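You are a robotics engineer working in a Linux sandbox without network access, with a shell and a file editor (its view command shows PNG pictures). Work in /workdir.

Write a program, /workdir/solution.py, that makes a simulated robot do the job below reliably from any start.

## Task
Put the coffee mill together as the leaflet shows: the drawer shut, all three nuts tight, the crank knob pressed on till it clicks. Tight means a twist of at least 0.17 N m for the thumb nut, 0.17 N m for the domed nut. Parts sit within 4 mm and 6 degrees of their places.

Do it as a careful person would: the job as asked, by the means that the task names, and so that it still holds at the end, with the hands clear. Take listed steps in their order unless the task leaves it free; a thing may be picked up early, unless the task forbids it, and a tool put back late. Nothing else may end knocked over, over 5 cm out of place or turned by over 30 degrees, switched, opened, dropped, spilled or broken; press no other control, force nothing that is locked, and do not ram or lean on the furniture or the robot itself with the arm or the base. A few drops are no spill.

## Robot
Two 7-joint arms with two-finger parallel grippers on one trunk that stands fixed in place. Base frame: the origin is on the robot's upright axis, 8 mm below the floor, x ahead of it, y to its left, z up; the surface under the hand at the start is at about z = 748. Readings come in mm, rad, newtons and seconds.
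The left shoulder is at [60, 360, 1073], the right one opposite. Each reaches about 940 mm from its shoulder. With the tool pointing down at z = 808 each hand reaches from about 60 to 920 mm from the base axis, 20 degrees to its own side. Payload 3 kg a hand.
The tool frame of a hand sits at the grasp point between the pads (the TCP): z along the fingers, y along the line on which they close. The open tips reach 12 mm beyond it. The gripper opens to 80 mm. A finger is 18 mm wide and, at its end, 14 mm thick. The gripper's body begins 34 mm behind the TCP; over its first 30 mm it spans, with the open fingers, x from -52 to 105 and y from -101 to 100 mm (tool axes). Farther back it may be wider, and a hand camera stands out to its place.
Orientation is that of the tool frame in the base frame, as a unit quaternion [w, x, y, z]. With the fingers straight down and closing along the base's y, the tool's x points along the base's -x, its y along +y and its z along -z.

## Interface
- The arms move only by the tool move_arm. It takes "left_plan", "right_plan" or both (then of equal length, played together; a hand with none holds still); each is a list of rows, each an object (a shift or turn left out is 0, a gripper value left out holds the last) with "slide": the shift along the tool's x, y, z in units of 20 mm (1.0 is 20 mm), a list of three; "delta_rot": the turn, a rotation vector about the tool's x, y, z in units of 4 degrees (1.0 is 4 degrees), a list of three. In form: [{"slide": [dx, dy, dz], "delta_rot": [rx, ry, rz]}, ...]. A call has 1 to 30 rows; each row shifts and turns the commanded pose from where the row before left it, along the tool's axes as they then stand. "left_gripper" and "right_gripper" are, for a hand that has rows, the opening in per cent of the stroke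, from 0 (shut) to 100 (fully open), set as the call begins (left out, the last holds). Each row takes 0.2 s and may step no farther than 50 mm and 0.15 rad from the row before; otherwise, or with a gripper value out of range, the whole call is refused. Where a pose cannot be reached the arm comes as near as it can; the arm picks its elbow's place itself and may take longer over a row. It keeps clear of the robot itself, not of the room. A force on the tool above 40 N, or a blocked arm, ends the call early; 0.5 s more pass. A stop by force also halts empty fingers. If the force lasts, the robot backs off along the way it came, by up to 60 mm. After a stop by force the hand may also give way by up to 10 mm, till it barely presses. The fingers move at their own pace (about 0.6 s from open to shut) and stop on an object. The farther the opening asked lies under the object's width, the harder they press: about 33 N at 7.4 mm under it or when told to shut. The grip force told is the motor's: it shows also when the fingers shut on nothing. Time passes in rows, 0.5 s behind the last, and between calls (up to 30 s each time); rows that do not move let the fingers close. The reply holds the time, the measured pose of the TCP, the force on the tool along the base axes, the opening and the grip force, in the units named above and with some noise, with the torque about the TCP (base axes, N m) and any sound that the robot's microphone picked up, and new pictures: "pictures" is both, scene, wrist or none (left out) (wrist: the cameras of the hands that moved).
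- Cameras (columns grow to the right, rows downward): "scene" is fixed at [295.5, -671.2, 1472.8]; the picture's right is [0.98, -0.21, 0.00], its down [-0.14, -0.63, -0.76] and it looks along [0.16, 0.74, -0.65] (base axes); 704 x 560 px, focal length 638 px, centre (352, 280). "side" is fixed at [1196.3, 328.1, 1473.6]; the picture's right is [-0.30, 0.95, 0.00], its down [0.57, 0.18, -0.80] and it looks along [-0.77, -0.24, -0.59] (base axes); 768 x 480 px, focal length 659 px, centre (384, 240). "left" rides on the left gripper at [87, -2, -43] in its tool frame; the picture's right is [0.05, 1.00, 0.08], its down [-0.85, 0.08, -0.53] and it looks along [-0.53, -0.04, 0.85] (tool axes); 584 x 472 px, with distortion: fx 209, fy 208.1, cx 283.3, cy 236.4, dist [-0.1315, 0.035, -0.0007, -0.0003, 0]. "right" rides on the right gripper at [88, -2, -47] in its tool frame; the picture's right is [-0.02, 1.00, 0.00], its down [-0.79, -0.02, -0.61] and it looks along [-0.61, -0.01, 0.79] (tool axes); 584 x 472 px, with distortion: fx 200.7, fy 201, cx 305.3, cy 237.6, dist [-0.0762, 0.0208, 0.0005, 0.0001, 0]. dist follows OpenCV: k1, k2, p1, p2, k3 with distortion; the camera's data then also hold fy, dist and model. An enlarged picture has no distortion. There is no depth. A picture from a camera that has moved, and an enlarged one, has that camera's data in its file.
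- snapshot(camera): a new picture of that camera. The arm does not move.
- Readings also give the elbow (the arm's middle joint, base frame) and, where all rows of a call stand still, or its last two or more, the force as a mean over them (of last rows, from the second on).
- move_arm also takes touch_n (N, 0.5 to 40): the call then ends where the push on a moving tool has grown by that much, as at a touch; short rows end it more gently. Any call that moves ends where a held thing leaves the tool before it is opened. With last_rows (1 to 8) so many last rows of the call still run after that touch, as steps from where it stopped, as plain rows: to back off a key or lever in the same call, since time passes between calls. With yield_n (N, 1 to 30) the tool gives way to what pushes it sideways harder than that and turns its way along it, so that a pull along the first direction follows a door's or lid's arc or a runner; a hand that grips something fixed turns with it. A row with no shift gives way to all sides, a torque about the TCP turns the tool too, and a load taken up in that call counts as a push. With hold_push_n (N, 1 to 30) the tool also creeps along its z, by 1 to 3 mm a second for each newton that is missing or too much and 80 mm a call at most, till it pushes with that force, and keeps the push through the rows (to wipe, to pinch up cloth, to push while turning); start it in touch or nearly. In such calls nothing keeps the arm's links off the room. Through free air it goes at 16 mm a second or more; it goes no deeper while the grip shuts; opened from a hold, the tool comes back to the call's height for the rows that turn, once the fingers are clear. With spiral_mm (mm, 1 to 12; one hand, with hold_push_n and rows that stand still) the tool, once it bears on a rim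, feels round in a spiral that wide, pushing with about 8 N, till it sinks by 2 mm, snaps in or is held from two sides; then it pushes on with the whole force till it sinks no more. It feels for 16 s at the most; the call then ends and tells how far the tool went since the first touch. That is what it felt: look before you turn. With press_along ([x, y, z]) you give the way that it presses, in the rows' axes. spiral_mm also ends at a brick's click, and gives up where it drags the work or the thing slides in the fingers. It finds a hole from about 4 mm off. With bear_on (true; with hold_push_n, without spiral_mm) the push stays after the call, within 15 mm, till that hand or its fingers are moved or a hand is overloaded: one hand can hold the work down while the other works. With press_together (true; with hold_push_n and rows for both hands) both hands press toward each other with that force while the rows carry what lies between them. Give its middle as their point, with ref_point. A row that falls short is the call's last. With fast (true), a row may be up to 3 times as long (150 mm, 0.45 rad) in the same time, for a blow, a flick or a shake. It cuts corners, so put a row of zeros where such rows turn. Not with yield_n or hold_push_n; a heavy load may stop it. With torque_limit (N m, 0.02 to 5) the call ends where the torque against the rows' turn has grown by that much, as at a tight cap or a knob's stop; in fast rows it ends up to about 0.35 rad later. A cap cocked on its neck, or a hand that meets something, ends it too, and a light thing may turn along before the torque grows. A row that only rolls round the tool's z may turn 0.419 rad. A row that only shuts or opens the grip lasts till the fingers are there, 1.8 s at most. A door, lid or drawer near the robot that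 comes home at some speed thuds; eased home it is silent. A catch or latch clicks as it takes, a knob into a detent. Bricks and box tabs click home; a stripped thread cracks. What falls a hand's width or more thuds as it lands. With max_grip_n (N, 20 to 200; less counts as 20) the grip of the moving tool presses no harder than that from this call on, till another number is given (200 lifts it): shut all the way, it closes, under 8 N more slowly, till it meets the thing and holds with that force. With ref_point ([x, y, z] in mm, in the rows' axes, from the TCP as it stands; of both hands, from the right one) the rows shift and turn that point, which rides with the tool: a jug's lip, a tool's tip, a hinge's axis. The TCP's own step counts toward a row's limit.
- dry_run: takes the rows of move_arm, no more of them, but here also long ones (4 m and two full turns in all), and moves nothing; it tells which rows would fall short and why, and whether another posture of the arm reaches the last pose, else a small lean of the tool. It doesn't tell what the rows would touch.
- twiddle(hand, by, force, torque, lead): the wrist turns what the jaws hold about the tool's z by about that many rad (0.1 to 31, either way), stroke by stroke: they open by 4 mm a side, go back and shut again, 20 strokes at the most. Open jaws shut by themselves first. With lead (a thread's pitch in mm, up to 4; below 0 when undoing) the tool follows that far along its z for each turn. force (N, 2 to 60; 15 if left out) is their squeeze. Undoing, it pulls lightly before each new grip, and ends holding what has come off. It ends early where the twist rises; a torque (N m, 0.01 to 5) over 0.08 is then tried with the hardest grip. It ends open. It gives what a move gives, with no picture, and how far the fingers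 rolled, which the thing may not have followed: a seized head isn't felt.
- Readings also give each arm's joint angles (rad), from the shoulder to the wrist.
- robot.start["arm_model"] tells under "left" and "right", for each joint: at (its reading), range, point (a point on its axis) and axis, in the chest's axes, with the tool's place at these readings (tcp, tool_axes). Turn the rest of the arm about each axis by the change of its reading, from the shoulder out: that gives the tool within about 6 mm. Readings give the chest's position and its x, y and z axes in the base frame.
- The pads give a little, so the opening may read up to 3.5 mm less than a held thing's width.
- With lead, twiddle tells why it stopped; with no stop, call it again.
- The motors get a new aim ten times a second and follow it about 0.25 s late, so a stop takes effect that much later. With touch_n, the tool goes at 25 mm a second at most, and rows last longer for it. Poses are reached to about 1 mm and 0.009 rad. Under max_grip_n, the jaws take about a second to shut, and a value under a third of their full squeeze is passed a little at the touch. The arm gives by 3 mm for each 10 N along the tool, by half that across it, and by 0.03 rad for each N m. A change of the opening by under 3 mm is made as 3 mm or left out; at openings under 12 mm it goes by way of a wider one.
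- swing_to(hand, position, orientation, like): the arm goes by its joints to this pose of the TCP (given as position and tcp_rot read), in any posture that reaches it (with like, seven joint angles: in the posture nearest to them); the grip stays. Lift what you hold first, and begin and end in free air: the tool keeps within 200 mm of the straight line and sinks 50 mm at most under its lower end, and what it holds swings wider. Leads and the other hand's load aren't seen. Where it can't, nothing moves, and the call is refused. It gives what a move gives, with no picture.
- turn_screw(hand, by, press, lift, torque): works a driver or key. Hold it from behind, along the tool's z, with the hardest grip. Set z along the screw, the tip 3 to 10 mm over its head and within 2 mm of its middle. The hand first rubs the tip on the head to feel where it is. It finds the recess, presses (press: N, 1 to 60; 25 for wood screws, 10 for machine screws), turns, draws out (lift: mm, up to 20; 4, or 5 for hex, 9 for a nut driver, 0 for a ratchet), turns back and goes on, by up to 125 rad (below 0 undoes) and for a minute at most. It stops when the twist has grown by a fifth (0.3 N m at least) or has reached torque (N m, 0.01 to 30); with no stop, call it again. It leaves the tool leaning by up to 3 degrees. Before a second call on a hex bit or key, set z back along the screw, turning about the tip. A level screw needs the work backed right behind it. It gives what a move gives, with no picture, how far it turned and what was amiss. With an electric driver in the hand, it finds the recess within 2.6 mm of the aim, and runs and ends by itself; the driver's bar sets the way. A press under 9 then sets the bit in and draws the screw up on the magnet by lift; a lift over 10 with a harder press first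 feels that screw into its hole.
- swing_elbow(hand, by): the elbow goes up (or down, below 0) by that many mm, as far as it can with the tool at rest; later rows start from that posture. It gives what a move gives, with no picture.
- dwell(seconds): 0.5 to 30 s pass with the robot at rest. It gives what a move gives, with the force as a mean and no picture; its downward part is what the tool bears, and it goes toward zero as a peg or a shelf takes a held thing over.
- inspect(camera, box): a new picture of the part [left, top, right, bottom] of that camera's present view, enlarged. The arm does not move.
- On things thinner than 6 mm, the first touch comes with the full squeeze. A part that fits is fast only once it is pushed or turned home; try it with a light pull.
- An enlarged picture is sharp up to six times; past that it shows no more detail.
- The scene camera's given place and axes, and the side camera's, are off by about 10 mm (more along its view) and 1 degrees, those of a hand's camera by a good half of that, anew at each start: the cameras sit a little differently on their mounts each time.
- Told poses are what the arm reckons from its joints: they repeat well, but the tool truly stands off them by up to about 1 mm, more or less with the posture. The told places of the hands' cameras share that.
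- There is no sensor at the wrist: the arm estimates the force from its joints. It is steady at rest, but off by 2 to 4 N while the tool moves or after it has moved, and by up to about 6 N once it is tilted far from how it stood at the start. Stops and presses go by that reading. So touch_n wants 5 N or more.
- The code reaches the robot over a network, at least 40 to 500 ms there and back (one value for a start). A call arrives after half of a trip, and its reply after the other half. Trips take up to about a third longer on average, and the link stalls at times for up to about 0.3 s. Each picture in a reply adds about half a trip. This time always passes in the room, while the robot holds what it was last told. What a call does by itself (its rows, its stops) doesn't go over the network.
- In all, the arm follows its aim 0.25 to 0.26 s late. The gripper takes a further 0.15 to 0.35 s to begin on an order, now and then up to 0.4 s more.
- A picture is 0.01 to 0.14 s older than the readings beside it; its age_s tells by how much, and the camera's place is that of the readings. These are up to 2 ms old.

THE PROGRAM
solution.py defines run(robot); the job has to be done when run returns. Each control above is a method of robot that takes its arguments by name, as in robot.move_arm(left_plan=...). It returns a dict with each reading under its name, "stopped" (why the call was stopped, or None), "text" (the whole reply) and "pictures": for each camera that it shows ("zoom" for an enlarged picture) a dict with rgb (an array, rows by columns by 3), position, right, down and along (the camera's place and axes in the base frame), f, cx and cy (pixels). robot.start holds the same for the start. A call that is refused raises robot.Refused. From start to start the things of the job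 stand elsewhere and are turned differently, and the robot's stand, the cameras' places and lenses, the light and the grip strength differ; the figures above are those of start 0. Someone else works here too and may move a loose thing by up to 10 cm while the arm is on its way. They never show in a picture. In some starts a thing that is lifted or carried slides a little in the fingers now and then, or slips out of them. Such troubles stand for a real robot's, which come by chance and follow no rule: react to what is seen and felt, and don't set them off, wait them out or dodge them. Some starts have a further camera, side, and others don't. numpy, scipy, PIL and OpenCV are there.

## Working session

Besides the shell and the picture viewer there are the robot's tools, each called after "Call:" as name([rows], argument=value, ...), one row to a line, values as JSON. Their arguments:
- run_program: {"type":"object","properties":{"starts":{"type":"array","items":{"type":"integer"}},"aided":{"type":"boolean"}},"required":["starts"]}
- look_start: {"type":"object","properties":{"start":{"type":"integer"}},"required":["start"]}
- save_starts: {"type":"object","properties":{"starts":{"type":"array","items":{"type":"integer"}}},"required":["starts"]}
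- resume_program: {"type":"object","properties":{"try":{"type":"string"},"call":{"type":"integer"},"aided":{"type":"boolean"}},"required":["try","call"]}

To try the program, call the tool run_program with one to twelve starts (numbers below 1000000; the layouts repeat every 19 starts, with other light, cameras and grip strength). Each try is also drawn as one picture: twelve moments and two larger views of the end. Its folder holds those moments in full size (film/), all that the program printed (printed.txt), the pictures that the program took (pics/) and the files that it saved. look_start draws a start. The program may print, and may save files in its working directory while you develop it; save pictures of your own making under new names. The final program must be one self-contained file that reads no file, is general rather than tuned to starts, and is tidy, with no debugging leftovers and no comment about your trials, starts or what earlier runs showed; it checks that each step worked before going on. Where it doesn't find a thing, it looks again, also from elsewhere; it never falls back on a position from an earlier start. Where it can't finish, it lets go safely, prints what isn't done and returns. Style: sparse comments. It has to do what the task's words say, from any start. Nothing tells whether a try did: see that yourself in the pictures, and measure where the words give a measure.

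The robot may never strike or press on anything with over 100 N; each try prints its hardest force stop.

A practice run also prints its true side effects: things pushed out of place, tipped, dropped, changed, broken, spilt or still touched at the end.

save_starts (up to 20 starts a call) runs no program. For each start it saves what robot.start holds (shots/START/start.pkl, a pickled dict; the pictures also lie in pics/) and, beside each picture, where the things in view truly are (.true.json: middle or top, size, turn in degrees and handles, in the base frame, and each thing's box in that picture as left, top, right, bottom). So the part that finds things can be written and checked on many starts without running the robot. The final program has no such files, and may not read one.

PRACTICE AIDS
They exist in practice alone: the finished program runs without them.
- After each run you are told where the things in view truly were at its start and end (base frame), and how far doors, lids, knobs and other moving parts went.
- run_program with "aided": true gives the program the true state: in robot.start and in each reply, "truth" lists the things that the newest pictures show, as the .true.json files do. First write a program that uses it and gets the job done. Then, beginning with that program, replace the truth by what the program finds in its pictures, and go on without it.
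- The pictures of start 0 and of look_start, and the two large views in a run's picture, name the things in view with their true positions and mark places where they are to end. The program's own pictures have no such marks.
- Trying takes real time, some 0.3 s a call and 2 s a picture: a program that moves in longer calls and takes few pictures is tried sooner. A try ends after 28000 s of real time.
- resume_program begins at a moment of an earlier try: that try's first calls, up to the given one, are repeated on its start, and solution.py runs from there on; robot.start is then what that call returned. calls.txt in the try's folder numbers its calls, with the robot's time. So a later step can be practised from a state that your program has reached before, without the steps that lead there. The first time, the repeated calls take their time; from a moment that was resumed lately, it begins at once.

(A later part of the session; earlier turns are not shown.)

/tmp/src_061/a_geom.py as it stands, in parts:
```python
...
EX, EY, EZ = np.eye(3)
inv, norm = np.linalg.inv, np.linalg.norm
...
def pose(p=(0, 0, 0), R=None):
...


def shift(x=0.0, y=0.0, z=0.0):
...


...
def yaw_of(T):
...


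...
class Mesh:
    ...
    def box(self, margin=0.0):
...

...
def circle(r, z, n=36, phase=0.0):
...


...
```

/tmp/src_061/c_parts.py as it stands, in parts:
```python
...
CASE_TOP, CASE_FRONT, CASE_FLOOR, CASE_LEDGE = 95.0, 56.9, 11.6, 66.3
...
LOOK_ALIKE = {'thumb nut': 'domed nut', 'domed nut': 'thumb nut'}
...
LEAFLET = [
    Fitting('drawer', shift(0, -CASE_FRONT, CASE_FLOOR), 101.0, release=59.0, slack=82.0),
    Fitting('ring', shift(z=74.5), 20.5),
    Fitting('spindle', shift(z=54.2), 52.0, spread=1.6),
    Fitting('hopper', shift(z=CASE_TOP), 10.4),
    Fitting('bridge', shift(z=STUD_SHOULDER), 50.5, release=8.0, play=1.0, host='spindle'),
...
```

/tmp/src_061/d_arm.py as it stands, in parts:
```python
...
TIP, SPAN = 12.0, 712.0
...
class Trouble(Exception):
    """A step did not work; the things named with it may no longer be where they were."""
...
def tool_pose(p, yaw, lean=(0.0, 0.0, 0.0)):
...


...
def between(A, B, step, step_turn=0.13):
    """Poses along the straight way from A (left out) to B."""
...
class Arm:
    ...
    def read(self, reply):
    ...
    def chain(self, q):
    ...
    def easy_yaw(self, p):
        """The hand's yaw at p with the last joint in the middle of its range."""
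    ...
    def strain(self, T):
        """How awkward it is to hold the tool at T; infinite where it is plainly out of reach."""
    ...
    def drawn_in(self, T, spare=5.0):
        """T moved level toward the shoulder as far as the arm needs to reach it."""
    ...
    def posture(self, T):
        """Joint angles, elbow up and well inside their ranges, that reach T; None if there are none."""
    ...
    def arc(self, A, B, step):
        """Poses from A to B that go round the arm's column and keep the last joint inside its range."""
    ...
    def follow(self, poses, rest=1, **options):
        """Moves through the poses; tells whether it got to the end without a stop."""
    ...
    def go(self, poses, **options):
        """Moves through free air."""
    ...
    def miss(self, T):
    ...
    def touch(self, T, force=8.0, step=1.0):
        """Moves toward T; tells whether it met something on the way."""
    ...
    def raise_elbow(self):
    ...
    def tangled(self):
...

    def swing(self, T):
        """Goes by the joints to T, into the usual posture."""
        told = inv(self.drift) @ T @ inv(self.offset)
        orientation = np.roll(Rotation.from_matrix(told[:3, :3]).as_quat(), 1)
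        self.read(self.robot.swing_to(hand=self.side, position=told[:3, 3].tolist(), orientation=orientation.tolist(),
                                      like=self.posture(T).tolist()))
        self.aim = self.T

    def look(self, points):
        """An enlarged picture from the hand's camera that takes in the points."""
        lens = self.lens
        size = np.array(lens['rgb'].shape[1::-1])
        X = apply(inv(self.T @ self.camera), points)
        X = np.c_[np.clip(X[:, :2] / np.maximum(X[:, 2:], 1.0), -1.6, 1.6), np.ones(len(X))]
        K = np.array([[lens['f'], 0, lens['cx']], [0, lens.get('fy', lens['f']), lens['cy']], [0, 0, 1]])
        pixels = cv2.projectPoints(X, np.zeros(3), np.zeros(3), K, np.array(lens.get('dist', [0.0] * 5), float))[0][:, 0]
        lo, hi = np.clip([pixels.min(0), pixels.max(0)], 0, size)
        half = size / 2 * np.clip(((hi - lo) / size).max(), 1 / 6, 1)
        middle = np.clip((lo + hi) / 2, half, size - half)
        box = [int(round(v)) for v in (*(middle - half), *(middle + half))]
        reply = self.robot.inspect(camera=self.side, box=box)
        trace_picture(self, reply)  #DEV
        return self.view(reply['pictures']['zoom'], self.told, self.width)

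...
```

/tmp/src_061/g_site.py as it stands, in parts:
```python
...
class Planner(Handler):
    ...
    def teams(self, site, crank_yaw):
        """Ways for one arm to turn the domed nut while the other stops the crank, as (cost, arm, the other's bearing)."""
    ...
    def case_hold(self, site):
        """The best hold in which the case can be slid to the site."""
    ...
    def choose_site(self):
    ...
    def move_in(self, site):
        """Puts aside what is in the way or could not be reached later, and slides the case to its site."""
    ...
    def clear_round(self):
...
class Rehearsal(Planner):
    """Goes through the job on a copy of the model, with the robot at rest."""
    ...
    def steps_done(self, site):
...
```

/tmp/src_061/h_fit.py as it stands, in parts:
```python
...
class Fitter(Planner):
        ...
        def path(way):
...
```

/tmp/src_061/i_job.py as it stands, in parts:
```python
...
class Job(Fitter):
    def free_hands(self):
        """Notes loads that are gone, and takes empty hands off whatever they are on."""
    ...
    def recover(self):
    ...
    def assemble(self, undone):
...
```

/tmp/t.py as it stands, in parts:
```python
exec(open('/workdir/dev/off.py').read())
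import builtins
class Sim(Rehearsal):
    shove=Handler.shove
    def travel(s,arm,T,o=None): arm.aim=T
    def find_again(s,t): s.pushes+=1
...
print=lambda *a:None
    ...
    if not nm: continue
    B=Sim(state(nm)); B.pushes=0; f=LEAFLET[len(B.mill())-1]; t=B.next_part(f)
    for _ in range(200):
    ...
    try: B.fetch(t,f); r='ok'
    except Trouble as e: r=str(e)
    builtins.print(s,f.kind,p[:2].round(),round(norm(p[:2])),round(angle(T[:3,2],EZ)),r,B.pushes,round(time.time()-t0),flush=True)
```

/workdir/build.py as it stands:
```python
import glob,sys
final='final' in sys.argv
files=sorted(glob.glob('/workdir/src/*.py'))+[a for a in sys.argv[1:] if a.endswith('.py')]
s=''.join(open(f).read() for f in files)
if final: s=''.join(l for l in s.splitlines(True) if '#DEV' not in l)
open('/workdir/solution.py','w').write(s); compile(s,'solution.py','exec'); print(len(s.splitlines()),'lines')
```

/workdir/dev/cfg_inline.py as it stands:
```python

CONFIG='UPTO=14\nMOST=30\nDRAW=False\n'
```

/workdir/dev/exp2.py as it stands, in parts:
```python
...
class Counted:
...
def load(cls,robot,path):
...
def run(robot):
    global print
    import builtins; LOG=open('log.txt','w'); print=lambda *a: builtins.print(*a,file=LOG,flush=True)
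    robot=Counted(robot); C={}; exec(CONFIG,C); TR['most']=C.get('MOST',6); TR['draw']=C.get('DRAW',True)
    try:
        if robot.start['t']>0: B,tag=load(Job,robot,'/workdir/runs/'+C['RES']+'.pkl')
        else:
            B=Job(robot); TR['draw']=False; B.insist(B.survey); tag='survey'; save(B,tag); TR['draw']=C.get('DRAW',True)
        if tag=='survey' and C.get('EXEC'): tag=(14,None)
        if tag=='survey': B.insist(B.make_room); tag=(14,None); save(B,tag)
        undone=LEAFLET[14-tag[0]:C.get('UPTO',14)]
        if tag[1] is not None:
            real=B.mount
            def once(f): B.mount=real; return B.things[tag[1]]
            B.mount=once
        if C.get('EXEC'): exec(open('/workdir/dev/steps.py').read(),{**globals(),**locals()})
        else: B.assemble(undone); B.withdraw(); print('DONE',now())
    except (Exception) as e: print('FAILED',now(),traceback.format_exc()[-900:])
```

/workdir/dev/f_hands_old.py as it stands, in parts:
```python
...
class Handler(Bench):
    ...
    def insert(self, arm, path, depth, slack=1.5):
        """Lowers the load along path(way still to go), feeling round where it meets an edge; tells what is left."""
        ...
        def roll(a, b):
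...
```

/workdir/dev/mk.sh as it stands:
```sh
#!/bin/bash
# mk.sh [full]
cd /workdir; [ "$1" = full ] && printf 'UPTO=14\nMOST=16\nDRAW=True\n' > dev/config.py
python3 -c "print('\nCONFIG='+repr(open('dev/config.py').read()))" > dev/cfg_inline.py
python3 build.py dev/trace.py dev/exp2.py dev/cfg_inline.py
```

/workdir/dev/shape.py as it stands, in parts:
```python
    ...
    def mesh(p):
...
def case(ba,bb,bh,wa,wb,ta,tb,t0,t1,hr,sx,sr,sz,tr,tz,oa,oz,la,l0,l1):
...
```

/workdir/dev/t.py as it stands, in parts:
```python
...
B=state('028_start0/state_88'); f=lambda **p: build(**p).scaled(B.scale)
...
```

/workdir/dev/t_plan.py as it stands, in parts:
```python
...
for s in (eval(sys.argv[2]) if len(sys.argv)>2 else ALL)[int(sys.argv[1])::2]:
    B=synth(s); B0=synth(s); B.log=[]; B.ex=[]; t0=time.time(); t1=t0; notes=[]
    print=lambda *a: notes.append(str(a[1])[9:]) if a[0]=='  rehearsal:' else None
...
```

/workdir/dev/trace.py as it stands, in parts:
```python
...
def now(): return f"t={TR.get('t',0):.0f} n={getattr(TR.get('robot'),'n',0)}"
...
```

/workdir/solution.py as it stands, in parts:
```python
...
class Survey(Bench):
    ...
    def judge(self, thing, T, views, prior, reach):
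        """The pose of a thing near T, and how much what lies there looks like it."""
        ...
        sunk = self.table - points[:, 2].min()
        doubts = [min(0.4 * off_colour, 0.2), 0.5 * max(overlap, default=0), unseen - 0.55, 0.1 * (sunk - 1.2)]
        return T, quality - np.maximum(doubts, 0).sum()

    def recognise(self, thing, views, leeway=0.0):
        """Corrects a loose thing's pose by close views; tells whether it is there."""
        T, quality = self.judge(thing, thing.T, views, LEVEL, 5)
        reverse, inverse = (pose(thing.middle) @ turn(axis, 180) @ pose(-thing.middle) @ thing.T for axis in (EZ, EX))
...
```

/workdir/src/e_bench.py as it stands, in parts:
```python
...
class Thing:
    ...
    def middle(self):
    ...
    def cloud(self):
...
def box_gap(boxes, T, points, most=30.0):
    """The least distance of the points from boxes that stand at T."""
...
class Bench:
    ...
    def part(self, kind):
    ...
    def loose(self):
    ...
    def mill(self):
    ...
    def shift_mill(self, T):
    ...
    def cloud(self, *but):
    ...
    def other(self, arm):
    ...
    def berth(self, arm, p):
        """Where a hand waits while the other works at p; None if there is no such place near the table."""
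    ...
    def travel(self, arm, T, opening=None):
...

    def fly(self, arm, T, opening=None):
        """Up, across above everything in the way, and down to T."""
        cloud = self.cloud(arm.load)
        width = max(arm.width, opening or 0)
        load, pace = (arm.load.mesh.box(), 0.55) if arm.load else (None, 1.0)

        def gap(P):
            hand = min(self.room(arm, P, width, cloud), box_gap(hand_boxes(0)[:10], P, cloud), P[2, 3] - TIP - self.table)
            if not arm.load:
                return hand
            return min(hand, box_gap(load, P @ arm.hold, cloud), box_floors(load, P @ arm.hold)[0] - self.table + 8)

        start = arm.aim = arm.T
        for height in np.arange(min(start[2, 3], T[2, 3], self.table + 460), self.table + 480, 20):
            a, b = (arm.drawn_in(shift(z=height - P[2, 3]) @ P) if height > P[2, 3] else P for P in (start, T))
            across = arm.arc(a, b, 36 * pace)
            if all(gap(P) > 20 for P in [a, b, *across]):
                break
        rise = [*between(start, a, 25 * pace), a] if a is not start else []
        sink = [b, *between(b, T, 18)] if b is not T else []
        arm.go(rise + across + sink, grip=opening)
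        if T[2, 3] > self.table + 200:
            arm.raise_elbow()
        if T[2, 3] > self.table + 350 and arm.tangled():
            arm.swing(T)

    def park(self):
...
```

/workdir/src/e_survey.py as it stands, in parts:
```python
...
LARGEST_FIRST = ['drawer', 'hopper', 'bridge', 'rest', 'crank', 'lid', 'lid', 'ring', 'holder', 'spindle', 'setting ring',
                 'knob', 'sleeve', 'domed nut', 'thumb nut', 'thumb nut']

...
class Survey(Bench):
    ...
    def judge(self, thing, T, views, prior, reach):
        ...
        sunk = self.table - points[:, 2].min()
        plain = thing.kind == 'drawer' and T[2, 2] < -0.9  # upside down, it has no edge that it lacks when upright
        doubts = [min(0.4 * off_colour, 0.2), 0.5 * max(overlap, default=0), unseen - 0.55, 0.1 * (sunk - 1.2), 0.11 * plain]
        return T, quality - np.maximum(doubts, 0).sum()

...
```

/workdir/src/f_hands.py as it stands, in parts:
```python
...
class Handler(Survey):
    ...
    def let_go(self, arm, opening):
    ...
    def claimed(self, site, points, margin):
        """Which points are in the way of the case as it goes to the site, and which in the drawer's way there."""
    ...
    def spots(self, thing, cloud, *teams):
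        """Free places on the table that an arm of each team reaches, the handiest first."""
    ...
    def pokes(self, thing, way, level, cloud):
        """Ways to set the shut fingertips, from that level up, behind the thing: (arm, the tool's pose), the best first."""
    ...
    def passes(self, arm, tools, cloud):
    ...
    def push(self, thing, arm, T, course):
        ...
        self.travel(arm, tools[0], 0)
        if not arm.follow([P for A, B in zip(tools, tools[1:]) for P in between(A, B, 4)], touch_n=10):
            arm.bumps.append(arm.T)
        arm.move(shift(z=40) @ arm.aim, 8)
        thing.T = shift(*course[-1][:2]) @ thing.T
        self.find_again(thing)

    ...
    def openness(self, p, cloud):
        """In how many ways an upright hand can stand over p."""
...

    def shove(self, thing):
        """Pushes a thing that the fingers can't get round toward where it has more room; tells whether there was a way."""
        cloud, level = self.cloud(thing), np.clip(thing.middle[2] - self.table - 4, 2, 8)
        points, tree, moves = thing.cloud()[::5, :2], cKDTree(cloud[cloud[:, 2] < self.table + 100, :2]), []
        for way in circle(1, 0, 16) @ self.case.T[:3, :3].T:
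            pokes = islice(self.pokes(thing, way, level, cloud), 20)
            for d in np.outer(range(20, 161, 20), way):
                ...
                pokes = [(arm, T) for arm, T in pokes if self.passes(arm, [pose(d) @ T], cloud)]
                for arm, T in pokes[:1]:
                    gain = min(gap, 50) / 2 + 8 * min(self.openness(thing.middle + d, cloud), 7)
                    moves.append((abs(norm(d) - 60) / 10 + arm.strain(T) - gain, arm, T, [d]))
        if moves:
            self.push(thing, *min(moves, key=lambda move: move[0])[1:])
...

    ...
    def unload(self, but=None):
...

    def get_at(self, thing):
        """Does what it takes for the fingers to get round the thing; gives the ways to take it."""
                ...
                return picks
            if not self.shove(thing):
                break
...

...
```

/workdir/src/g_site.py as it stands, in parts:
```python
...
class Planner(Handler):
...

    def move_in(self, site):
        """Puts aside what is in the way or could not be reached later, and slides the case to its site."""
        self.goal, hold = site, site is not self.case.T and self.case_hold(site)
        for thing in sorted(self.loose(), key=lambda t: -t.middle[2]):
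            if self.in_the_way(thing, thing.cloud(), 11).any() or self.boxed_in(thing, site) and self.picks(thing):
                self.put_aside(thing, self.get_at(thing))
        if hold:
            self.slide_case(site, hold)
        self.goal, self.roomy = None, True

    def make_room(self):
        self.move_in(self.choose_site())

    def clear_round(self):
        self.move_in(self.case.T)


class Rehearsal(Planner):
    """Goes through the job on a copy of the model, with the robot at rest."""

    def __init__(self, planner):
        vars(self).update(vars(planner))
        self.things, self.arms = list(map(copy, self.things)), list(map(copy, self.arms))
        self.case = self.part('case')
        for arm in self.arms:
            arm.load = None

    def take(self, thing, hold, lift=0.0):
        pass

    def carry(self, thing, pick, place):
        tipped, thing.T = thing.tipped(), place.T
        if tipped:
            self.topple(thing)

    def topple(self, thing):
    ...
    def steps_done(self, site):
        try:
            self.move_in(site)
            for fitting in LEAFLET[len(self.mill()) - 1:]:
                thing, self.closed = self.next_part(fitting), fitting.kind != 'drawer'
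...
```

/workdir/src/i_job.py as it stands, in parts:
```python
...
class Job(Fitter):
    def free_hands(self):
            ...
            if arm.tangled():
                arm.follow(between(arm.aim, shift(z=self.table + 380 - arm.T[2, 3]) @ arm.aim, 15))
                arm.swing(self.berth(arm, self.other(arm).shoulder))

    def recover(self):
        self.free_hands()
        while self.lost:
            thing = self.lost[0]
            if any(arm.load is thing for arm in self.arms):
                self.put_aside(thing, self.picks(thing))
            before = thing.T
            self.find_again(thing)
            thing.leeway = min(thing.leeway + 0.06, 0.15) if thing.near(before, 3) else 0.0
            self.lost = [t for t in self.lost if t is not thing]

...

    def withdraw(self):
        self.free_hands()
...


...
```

```bash
cd /workdir && grep -c "lid did not go in" runs/04[36]*/log.txt runs/052*/log.txt runs/061*/log.txt | grep -v ":0"; cat > /tmp/e.py <<'E'
import sys; sys.path.insert(0,'/workdir/dev'); from ed import *
sub("""'knob', 'sleeve', 'domed nut', 'thumb nut', 'thumb nut']""","""'knob', 'sleeve', 'thumb nut', 'thumb nut', 'domed nut']""")
sub('''        plain = thing.kind == 'drawer' and T[2, 2] < -0.9  # upside down, it has no edge that it lacks when upright
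        doubts = [min(0.4 * off_colour, 0.2), 0.5 * max(overlap, default=0), unseen - 0.55, 0.1 * (sunk - 1.2), 0.11 * plain]
''','''        doubts = [min(0.4 * off_colour, 0.2), 0.5 * max(overlap, default=0), unseen - 0.55, 0.1 * (sunk - 1.2)]
        if thing.kind == 'drawer' and T[2, 2] < -0.9:
            doubts.append(0.11)  # all the edges of an upturned drawer show on an upright one too
        if thing.kind in LOOK_ALIKE and all(box_gap(mesh.box(), at, points) > 4 for mesh, at in others):
            doubts.append(0.03 * (-sunk - 4))
''')
# swing
cut('d_arm.py','    def swing(self, T):','    def look(','''    def swing(self, T):
        """Goes by the joints to T, into the usual posture; tells whether it got there."""
        start, q, goal = self.T[:3, 3], self.q, self.posture(T)
        if goal is None:
            return False
        for t in np.linspace(0, 1, 2 + int(np.abs(goal - q)[:6].max() / 1.3))[1:]:
            like, p = q + t * (goal - q), start + t * (T[:3, 3] - start)
            orientation = np.roll(Rotation.from_matrix(self.chain(like)[0][:3, :3]).as_quat(), 1)
            try:
                self.read(self.robot.swing_to(hand=self.side, position=p.tolist(), orientation=orientation.tolist(), like=like.tolist()))
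            except self.robot.Refused as why:  #DEV
                print('  swing refused', why, q, goal, t)  #DEV
                return False  #DEV
            except self.robot.Refused:
                return False
            self.aim = self.T
            print('  swung', self.side, q, self.q, self.elbow, np.array(self.miss(T)), now())  #DEV
            if self.stopped:
                raise Trouble(f'the {self.side} arm was stopped as it swung')
        return True

''')
sub('''    def fly(self, arm, T, opening=None):
        """Up, across above everything in the way, and down to T."""
''','''    def fly(self, arm, T, opening=None):
        """Goes to T. Near the shoulder it goes by the joints, or the elbow would swing out to the side."""
        def inside(P):
            return norm((P[:3, 3] - arm.shoulder)[:2]) < 470

        if inside(T) and T[2, 3] > self.table + 340:
            above = shift(z=T[2, 3] - arm.T[2, 3]) @ arm.T
            self.cross(arm, next(filter(inside, [*arm.arc(above, T, 20), T])), opening)
            if np.abs(arm.q[[2, 4]]).max() > 0.2 and arm.swing(T):
                return
        self.cross(arm, T, opening)
        if T[2, 3] > self.table + 200:
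            arm.raise_elbow()
        if T[2, 3] > self.table + 340 and arm.tangled():
            arm.swing(T)

    def cross(self, arm, T, opening):
        """Up, across above everything in the way, and down to T."""
''')
sub('''        arm.go(rise + across + sink, grip=opening)
        if T[2, 3] > self.table + 200:
            arm.raise_elbow()
        if T[2, 3] > self.table + 350 and arm.tangled():
            arm.swing(T)
''','''        arm.go(rise + across + sink, grip=opening)
''')
sub('''                arm.follow(between(arm.aim, shift(z=self.table + 380 - arm.T[2, 3]) @ arm.aim, 15))
                arm.swing(self.berth(arm, self.other(arm).shoulder))
''','''                p = (*arm.T[:2, 3], self.table + 380)
                arm.follow(between(arm.aim, pose(p, arm.aim), 15))
                arm.swing(arm.drawn_in(tool_pose(p, arm.easy_yaw(p)), 50))
''')
# shunt
s=open('/workdir/src/f_hands.py').read(); i=s.index('    def get_at('); tail=s[i:]
open('/workdir/src/f_hands.py','w').write(s[:i].rstrip()+'\n')
sub('''    def clear_round(self):
        self.move_in(self.case.T)
''','''    def clear_round(self):
        self.move_in(self.case.T)

    def shunt(self):
        """Pushes the half-built mill to where it keeps the hands from none of the parts; tells whether there was a way."""
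        around, fixed = self.cloud(*self.mill()), self.cloud(*self.mill(), *self.loose())
        for ahead in range(40, 221, 30):
            for way in circle(1, 0, 4) @ self.case.T[:3, :3].T:
                site, course = pose(ahead * way) @ self.case.T, np.outer(range(10, ahead + 11, 20), way)
                if (cv2.pointPolygonTest(self.ground, site[:2, 3], True) < 50 or self.claimed(site, fixed, 15)[0].any()
                        or not any(self.teams(site, yaw_of(site))) or Rehearsal(self).steps_done(site) < len(LEAFLET)):
                    continue
                for arm, T in self.pokes(self.case, way, CASE_TOP * self.scale - 12, self.cloud(self.case)):
                    if self.passes(arm, [pose(d) @ T for d in course], around):
                        self.move_in(site, partial(self.push, self.case, arm, T, course))
                        return True
        return False

    def dislodge(self, thing):
        return self.shove(thing, 3) or thing.middle[2] < self.table + 60 and self.shunt() or self.shove(thing, 0)

'''+tail.replace('self.shove(thing)','self.dislodge(thing)'))
sub('''    def shove(self, thing):
        return False

    def slide_case(self, site, hold):
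        self.shift_mill(site)
''','''    def dislodge(self, thing):
        return False
''')
sub('''            self.move_in(site)
            for fitting''','''            self.move_in(site, partial(self.shift_mill, site))
            for fitting''')
sub('''    def move_in(self, site):''','''    def move_in(self, site, slide=None):''')
sub('''        self.goal, hold = site, site is not self.case.T and self.case_hold(site)
''','''        self.goal = site
''')
sub('''        if hold:
            self.slide_case(site, hold)
''','''        if slide:
            slide()
''')
sub('''        self.move_in(self.choose_site())
''','''        site = self.choose_site()
        self.move_in(site, None if site is self.case.T else partial(self.slide_case, site, self.case_hold(site)))
''')
sub('''    def shove(self, thing):
        """Pushes a thing that the fingers can't get round toward where it has more room; tells whether there was a way."""''','''    def shove(self, thing, least):
        """Pushes a thing to a place with at least that much openness; tells whether there was a way."""''')
sub('''                for arm, T in pokes[:1]:
                    gain = min(gap, 50) / 2 + 8 * min(self.openness(thing.middle + d, cloud), 7)
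                    moves.append((abs(norm(d) - 60) / 10 + arm.strain(T) - gain, arm, T, [d]))
''','''                if not pokes:
                    break
                (arm, T), openness = pokes[0], min(self.openness(thing.middle + d, cloud), 7)
                if openness >= least:
                    moves.append((abs(norm(d) - 60) / 10 + arm.strain(T) - min(gap, 50) / 2 - 8 * openness, arm, T, [d]))
''')
sub('''for P in between(A, B, 4)], touch_n=10):
            arm.bumps.append(arm.T)
        arm.move(shift(z=40) @ arm.aim, 8)
        thing.T = shift(*course[-1][:2]) @ thing.T
''','''for P in between(A, B, 4)], touch_n=20 if thing is self.case else 10):
            arm.bumps.append(arm.T)
        move = shift(*(arm.T - T)[:2, 3])
        for moved in self.mill() if thing is self.case else [thing]:
            moved.T = move @ moved.T
        arm.go([pose(back / 2 + z * EZ) @ arm.aim for z in range(0, 41, 8)])
''')
E
python3 /tmp/e.py
python3 - <<'E'
s=open('/tmp/t.py').read()
s=s.replace("""    shove=Handler.shove
""","""    dislodge=Planner.dislodge
    def push(s,t,arm,T,course):
        s.log.append((t.kind[:4],*course[-1][:2].round().astype(int).tolist()))
        for m in s.mill() if t is s.case else [t]: m.T=shift(*course[-1][:2])@m.T
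""").replace("B.pushes=0;","B.log=[];").replace("r,B.pushes,","r,len(B.log),B.log,")
open('/tmp/t.py','w').write(s)
E
export OMP_NUM_THREADS=1 OPENBLAS_NUM_THREADS=1
(timeout 570 python3 /tmp/t.py 10 138 139 140 141 142 149 > /tmp/o1a.txt &  timeout 570 python3 /tmp/t.py 10 144 145 146 147 148 > /tmp/o1b.txt; wait); cat /tmp/o1?.txt | wc -l; cat /tmp/o1?.txt | grep -v " ok 0"
```

```text
runs/043_start87/log.txt:1
runs/061_start149/log.txt:3
104
138 sleeve [142. -32.] 145 90 ok 1 [('slee', -18, -119)] 17
138 knob [-39. 106.] 113 0 ok 1 [('knob', -129, -95)] 8
138 setting ring [-11. 113.] 114 0 ok 1 [('case', 30, -40)] 13
139 thumb nut [157. -45.] 163 0 found no way to get at the thumb nut 0 [] 22
139 knob [163. -23.] 164 79 found no way to get at the knob 0 [] 6
139 sleeve [94. 22.] 97 0 found no way to get at the sleeve 0 [] 18
139 setting ring [156. -69.] 170 0 found no way to get at the setting ring 1 [('sett', 5, 19)] 26
140 setting ring [78. 84.] 115 0 ok 1 [('case', -69, -13)] 16
140 domed nut [99. 46.] 109 0 ok 1 [('case', -128, -24)] 9
140 sleeve [ 74. -92.] 118 0 ok 1 [('case', -128, -24)] 22
140 knob [-61.  93.] 111 79 ok 2 [('knob', 17, 11), ('case', -49, -9)] 18
141 domed nut [ 83. -75.] 112 90 ok 1 [('case', -114, -152)] 20
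141 knob [76. 63.] 98 79 ok 1 [('case', -30, -40)] 5
141 thumb nut [-75. -58.] 95 90 found no way to get at the thumb nut 0 [] 19
141 setting ring [143.  39.] 148 0 ok 1 [('case', -66, -88)] 9
142 sleeve [127. -27.] 130 0 found no way to get at the sleeve 0 [] 9
142 setting ring [-93.  48.] 105 0 ok 1 [('case', 37, 34)] 10
142 setting ring [112. -76.] 135 0 ok 1 [('case', -47, 52)] 9
142 domed nut [ 40. -93.] 101 90 ok 1 [('case', -47, 52)] 17
142 knob [-117.   14.] 118 0 ok 1 [('knob', -26, -54)] 17
149 sleeve [74. 70.] 102 0 ok 1 [('case', -26, -43)] 14
149 thumb nut [176. -38.] 180 90 found no way to get at the thumb nut 1 [('thum', -5, 19)] 62
149 sleeve [164. -14.] 165 90 ok 1 [('case', -60, 36)] 22
149 domed nut [75. 76.] 106 90 ok 1 [('case', -35, -60)] 16
144 thumb nut [ 82. -78.] 113 0 ok 1 [('case', -21, 45)] 15
144 sleeve [66. 58.] 88 90 ok 1 [('case', -63, -30)] 23
144 setting ring [-39.  89.] 97 90 ok 1 [('case', 21, -45)] 16
144 domed nut [-50.  85.] 98 90 found no way to get at the domed nut 0 [] 21
144 knob [172.  -1.] 172 79 ok 1 [('case', -63, -30)] 9
144 sleeve [ 88. -61.] 107 90 ok 1 [('case', -46, 100)] 26
144 knob [ 89. -67.] 111 0 found no way to get at the knob 0 [] 13
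145 thumb nut [173.  30.] 176 90 found no way to get at the thumb nut 4 [('thum', 2, -40), ('thum', -1, 20), ('thum', -1, 20), ('thum', 2, -40)] 104
145 setting ring [178.  25.] 180 0 found no way to get at the setting ring 1 [('sett', 2, -40)] 18
145 thumb nut [-87.  40.] 96 0 ok 1 [('case', 50, 3)] 17
145 domed nut [ 62. -91.] 110 90 found no way to get at the domed nut 1 [('dome', -20, -1)] 45
146 sleeve [41. 82.] 91 90 ok 1 [('case', -59, -38)] 13
146 setting ring [ 50. 140.] 149 90 ok 1 [('case', 27, -42)] 16
146 domed nut [ 74. 150.] 167 90 ok 1 [('case', -42, -27)] 12
146 knob [61. 74.] 96 0 ok 1 [('case', -59, -38)] 6
146 thumb nut [-93. -85.] 125 90 ok 1 [('thum', 15, -79)] 23
146 sleeve [80. 61.] 101 90 found no way to get at the sleeve 0 [] 19
146 domed nut [66. 88.] 110 90 found no way to get at the domed nut 1 [('dome', 11, -17)] 45
146 knob [110. -67.] 129 0 ok 1 [('case', -142, -93)] 5
147 knob [-103.  -40.] 110 0 ok 1 [('knob', 17, -119)] 6
147 setting ring [-107.  -34.] 112 90 ok 1 [('case', 49, 7)] 21
147 domed nut [137. -42.] 143 0 ok 1 [('case', -49, -8)] 7
147 knob [114. -39.] 120 79 ok 1 [('case', -69, -10)] 6
148 thumb nut [-116.   97.] 151 90 ok 1 [('thum', -35, -49)] 21
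148 sleeve [   2. -114.] 114 0 ok 1 [('slee', -85, -53)] 10
```

```bash
cd /workdir && python3 - <<'E'
s=open('/tmp/t.py').read()
s=s.replace("""    except Trouble as e: r=str(e)
""","""    except Trouble as e:
        r=str(e); self=B
        around, fixed = self.cloud(*self.mill()), self.cloud(*self.mill(), *self.loose())
        for way in circle(1, 0, 4) @ self.case.T[:3, :3].T:
            pk=list(islice(self.pokes(self.case, way, CASE_TOP * self.scale - 12, self.cloud(self.case)),30)); o=''
            for ahead in range(40, 221, 30):
                site, course = pose(ahead * way) @ self.case.T, np.outer(range(10, ahead + 11, 20), way)
                o+='g' if cv2.pointPolygonTest(self.ground, site[:2, 3], True) < 50 else 'f' if self.claimed(site, fixed, 15)[0].any() else 't' if not any(self.teams(site, yaw_of(site))) else 'r' if Rehearsal(self).steps_done(site) < len(LEAFLET) else 'P'
            r+=f' | {way[:2].round(1)} {len(pk)} {o}'
""").replace("    t.T=T;","    if (s,k) not in WANT: continue\n    t.T=T;")
import collections
W=[];c=collections.Counter()
for f in 'ab':
    for l in open(f'/tmp/o1{f}.txt'):
        n=int(l.split()[0]); 
        if 'found no' in l: W.append((n,c[n]))
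        c[n]+=1
open('/tmp/t2.py','w').write(f'WANT={W}\n'+s)
E
export OMP_NUM_THREADS=1 OPENBLAS_NUM_THREADS=1
(timeout 570 python3 /tmp/t2.py 10 139 141 142 149 144 > /tmp/o2a.txt &  timeout 570 python3 /tmp/t2.py 10  145 146  > /tmp/o2b.txt; wait); cat /tmp/o2?.txt | sed 's/found no way to get at the [a-z ]*//'
```

```text
139 thumb nut [157. -45.] 163 0 | [0.9 0.5] 30 rrfffff | [-0.5  0.9] 30 rffffff | [-0.9 -0.5] 10 fffffff | [ 0.5 -0.9] 30 rrrrrrr 0 [] 35
139 knob [163. -23.] 164 79 | [0.9 0.5] 26 rrfffff | [-0.5  0.9] 30 rffffff | [-0.9 -0.5] 0 fffffff | [ 0.5 -0.9] 30 rrrrrrr 0 [] 10
139 sleeve [94. 22.] 97 0 | [0.9 0.5] 23 rrfffff | [-0.5  0.9] 30 rffffff | [-0.9 -0.5] 6 fffffff | [ 0.5 -0.9] 30 rrrrrrr 0 [] 28
139 setting ring [156. -69.] 170 0 | [0.9 0.5] 26 rrfffff | [-0.5  0.9] 30 rffffff | [-0.9 -0.5] 6 fffffff | [ 0.5 -0.9] 30 rrrrrrr 1 [('sett', 5, 19)] 35
141 thumb nut [-75. -58.] 95 90 | [ 0.8 -0.6] 30 fffffff | [0.6 0.8] 30 fffffff | [-0.8  0.6] 16 fffffff | [-0.6 -0.8] 30 rrrrrrr 0 [] 36
142 sleeve [127. -27.] 130 0 | [-0.7 -0.7] 13 fffffff | [ 0.7 -0.7] 30 fffffff | [0.7 0.7] 24 rffffff | [-0.7  0.7] 30 rrfffff 0 [] 16
149 thumb nut [176. -38.] 180 90 | [-0.5 -0.9] 30 rrrrrgg | [ 0.9 -0.5] 30 rffffff | [0.5 0.9] 30 rffffff | [-0.9  0.5] 30 rrrgggg 1 [('thum', -5, 19)] 95
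144 domed nut [-50.  85.] 98 90 | [ 0.4 -0.9] 18 rffffff | [0.9 0.4] 30 rrrffff | [-0.4  0.9] 0 rrrgggg | [-0.9 -0.4] 30 rrggggg 0 [] 34
144 knob [ 89. -67.] 111 0 | [ 0.4 -0.9] 18 rffffff | [0.9 0.4] 30 rrrffff | [-0.4  0.9] 0 rPPgggg | [-0.9 -0.4] 30 rrggggg 0 [] 19
145 thumb nut [173.  30.] 176 90 | [ 0.1 -1. ] 23 rffffff | [1.  0.1] 30 rrrffff | [-0.1  1. ] 30 rrfffff | [-1.  -0.1] 30 rrtttgg 4 [('thum', 2, -40), ('thum', -1, 20), ('thum', -1, 20), ('thum', 2, -40)] 115
145 setting ring [178.  25.] 180 0 | [ 0.1 -1. ] 12 rffffff | [1.  0.1] 30 rrrffff | [-0.1  1. ] 30 rrfffff | [-1.  -0.1] 30 rrtttgg 1 [('sett', 2, -40)] 26
145 domed nut [ 62. -91.] 110 90 | [ 0. -1.] 12 rffffff | [1. 0.] 30 rrrffff | [-0.  1.] 0 rPfffff | [-1. -0.] 30 rrtttgg 1 [('dome', -20, -1)] 68
146 sleeve [80. 61.] 101 90 | [ 0.5 -0.8] 14 rffffff | [0.8 0.5] 30 fffffff | [-0.5  0.8] 9 rffffff | [-0.8 -0.5] 7 rrrrrrr 0 [] 32
146 domed nut [66. 88.] 110 90 | [ 0.5 -0.8] 14 rffffff | [0.8 0.5] 30 fffffff | [-0.5  0.8] 0 rffffff | [-0.8 -0.5] 7 rrrrrrr 1 [('dome', 11, -17)] 62
```

```bash
cd /workdir && cat > /tmp/e.py <<'E'
import sys; sys.path.insert(0,'/workdir/dev'); from ed import *
sub('''        self.free_hands()
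        self.unload()
        self.park()
''','''        self.free_hands()
        try:
            self.unload()
        except Trouble:
            for arm in self.arms:
                if arm.load:
                    self.lay_down(arm)
        self.park()
''')
sub('''    def withdraw(self):''','''    def lay_down(self, arm):
        """Lowers the load, however it is held, onto a free place and lets it go."""
        for x, y in self.spots(arm.load, self.cloud(arm.load), [arm])[:1]:
            p = (x, y, self.table + arm.load.size + 30)
            self.travel(arm, tool_pose(p, arm.easy_yaw(p)))
        arm.touch(shift(z=self.table + TIP - arm.T[2, 3]) @ arm.T, step=4)
        self.let_go(arm, arm.width + 7)

    def withdraw(self):''')
sub("robot=Counted(robot); C={}; exec(CONFIG,C)","robot=Counted(robot); C={'T0':robot.start['t']}; exec(CONFIG,C)")
E
python3 /tmp/e.py
cat > dev/config.py <<'E'
DRAW=False
MOST=8
if T0<300: RES='061_start143/state_107'; UPTO=1
elif T0<1170: RES='061_start148/state_553'; EXEC=1
else: RES='061_start148/state_566'; EXEC=1
E
cat > dev/steps.py <<'E'
if robot.start['t']<1170: B.part('sleeve'); B.recover()
else: B.shove=lambda *a: False
B.assemble(LEAFLET[9:10]); B.withdraw(); print('DONE',now())
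E
dev/mk.sh
```

```text
2723 lines
```

Call:
resume_program(try="061_start143", call=107)

```text
start 143: the program ran to its end; ended at 502 s after 150 calls; force stops 0; side effects: none; picture: runs/062_start143/film.png
truly, at the start (base frame, mm): 
truly, at the end (base frame, mm): mill case middle [612.0, 307.0, 818.0], turned -96.0 degrees; grounds drawer middle [591.0, 310.0, 773.0], turned -96.0 degrees; burr ring middle [732.0, 356.0, 755.0], turned -127.0 degrees; burr spindle middle [689.0, 601.0, 807.0], turned -71.0 degrees; bean hopper middle [423.0, 573.0, 762.0], turned -100.0 degrees; bridge bar middle [649.0, 42.0, 756.0], turned -83.0 degrees; half lid middle [516.0, -67.0, 751.0], turned 69.0 degrees; half lid middle [765.0, 89.0, 751.0], turned -111.0 degrees; spacer sleeve middle [679.0, 183.0, 745.0], turned 91.0 degrees; setting ring middle [802.0, -57.0, 743.0], turned -8.0 degrees; crank arm middle [748.0, -77.0, 751.0], turned -59.0 degrees; thumb nut middle [617.0, 144.0, 745.0], turned -26.0 degrees; thumb nut middle [597.0, -140.0, 745.0], turned 8.0 degrees; domed nut middle [704.0, -127.0, 748.0], turned 112.0 degrees; crank knob middle [419.0, 45.0, 753.0], turned 147.0 degrees
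```

Call:
resume_program(try="061_start148", call=566)

```text
start 148: the program ran to its end; ended at 1362 s after 85 calls; force stops 0; side effects: none; picture: runs/063_start148/film.png
truly, at the start (base frame, mm): mill case middle [535.0, 180.0, 818.0], turned -66.0 degrees; grounds drawer middle [426.0, 335.0, 761.0], turned 79.0 degrees; burr ring middle [663.0, 472.0, 755.0], turned 140.0 degrees; burr spindle middle [665.0, 365.0, 807.0], turned 16.0 degrees; bean hopper middle [462.0, 465.0, 762.0], turned 102.0 degrees; bridge bar middle [637.0, 38.0, 756.0], turned -78.0 degrees; half lid middle [595.0, -167.0, 750.0], turned -124.0 degrees; half lid middle [448.0, -97.0, 750.0], turned 137.0 degrees; spacer sleeve middle [659.0, 210.0, 745.0], turned -33.0 degrees; setting ring middle [391.0, 86.0, 742.0], turned 130.0 degrees; crank arm middle [736.0, -155.0, 751.0], turned -61.0 degrees; thumb nut middle [444.0, 117.0, 745.0], turned -115.0 degrees; thumb nut middle [481.0, 35.0, 745.0], turned -107.0 degrees; domed nut middle [707.0, -189.0, 748.0], turned 127.0 degrees; crank knob middle [348.0, -8.0, 752.0], turned -47.0 degrees; spindle holder middle [543.0, 389.0, 750.0], turned -46.0 degrees
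truly, at the end (base frame, mm): mill case middle [525.0, 262.0, 818.0], turned -79.0 degrees; grounds drawer middle [504.0, 258.0, 773.0], turned -79.0 degrees; burr ring middle [525.0, 261.0, 827.0], turned 115.0 degrees; burr spindle middle [525.0, 262.0, 859.0], turned 8.0 degrees; bean hopper middle [526.0, 261.0, 854.0], turned 37.0 degrees; bridge bar middle [525.0, 262.0, 881.0], turned -80.0 degrees; half lid middle [496.0, 255.0, 883.0], turned 100.0 degrees; half lid middle [555.0, 266.0, 883.0], turned -80.0 degrees; spacer sleeve middle [525.0, 262.0, 891.0], turned -175.0 degrees; setting ring middle [391.0, 86.0, 742.0], turned 130.0 degrees; crank arm middle [736.0, -155.0, 751.0], turned -61.0 degrees; thumb nut middle [535.0, 205.0, 891.0], turned 1.0 degrees; thumb nut middle [514.0, 318.0, 891.0], turned -24.0 degrees; domed nut middle [707.0, -189.0, 748.0], turned 127.0 degrees; crank knob middle [348.0, -8.0, 752.0], turned -47.0 degrees; spindle holder middle [543.0, 389.0, 750.0], turned -46.0 degrees
```

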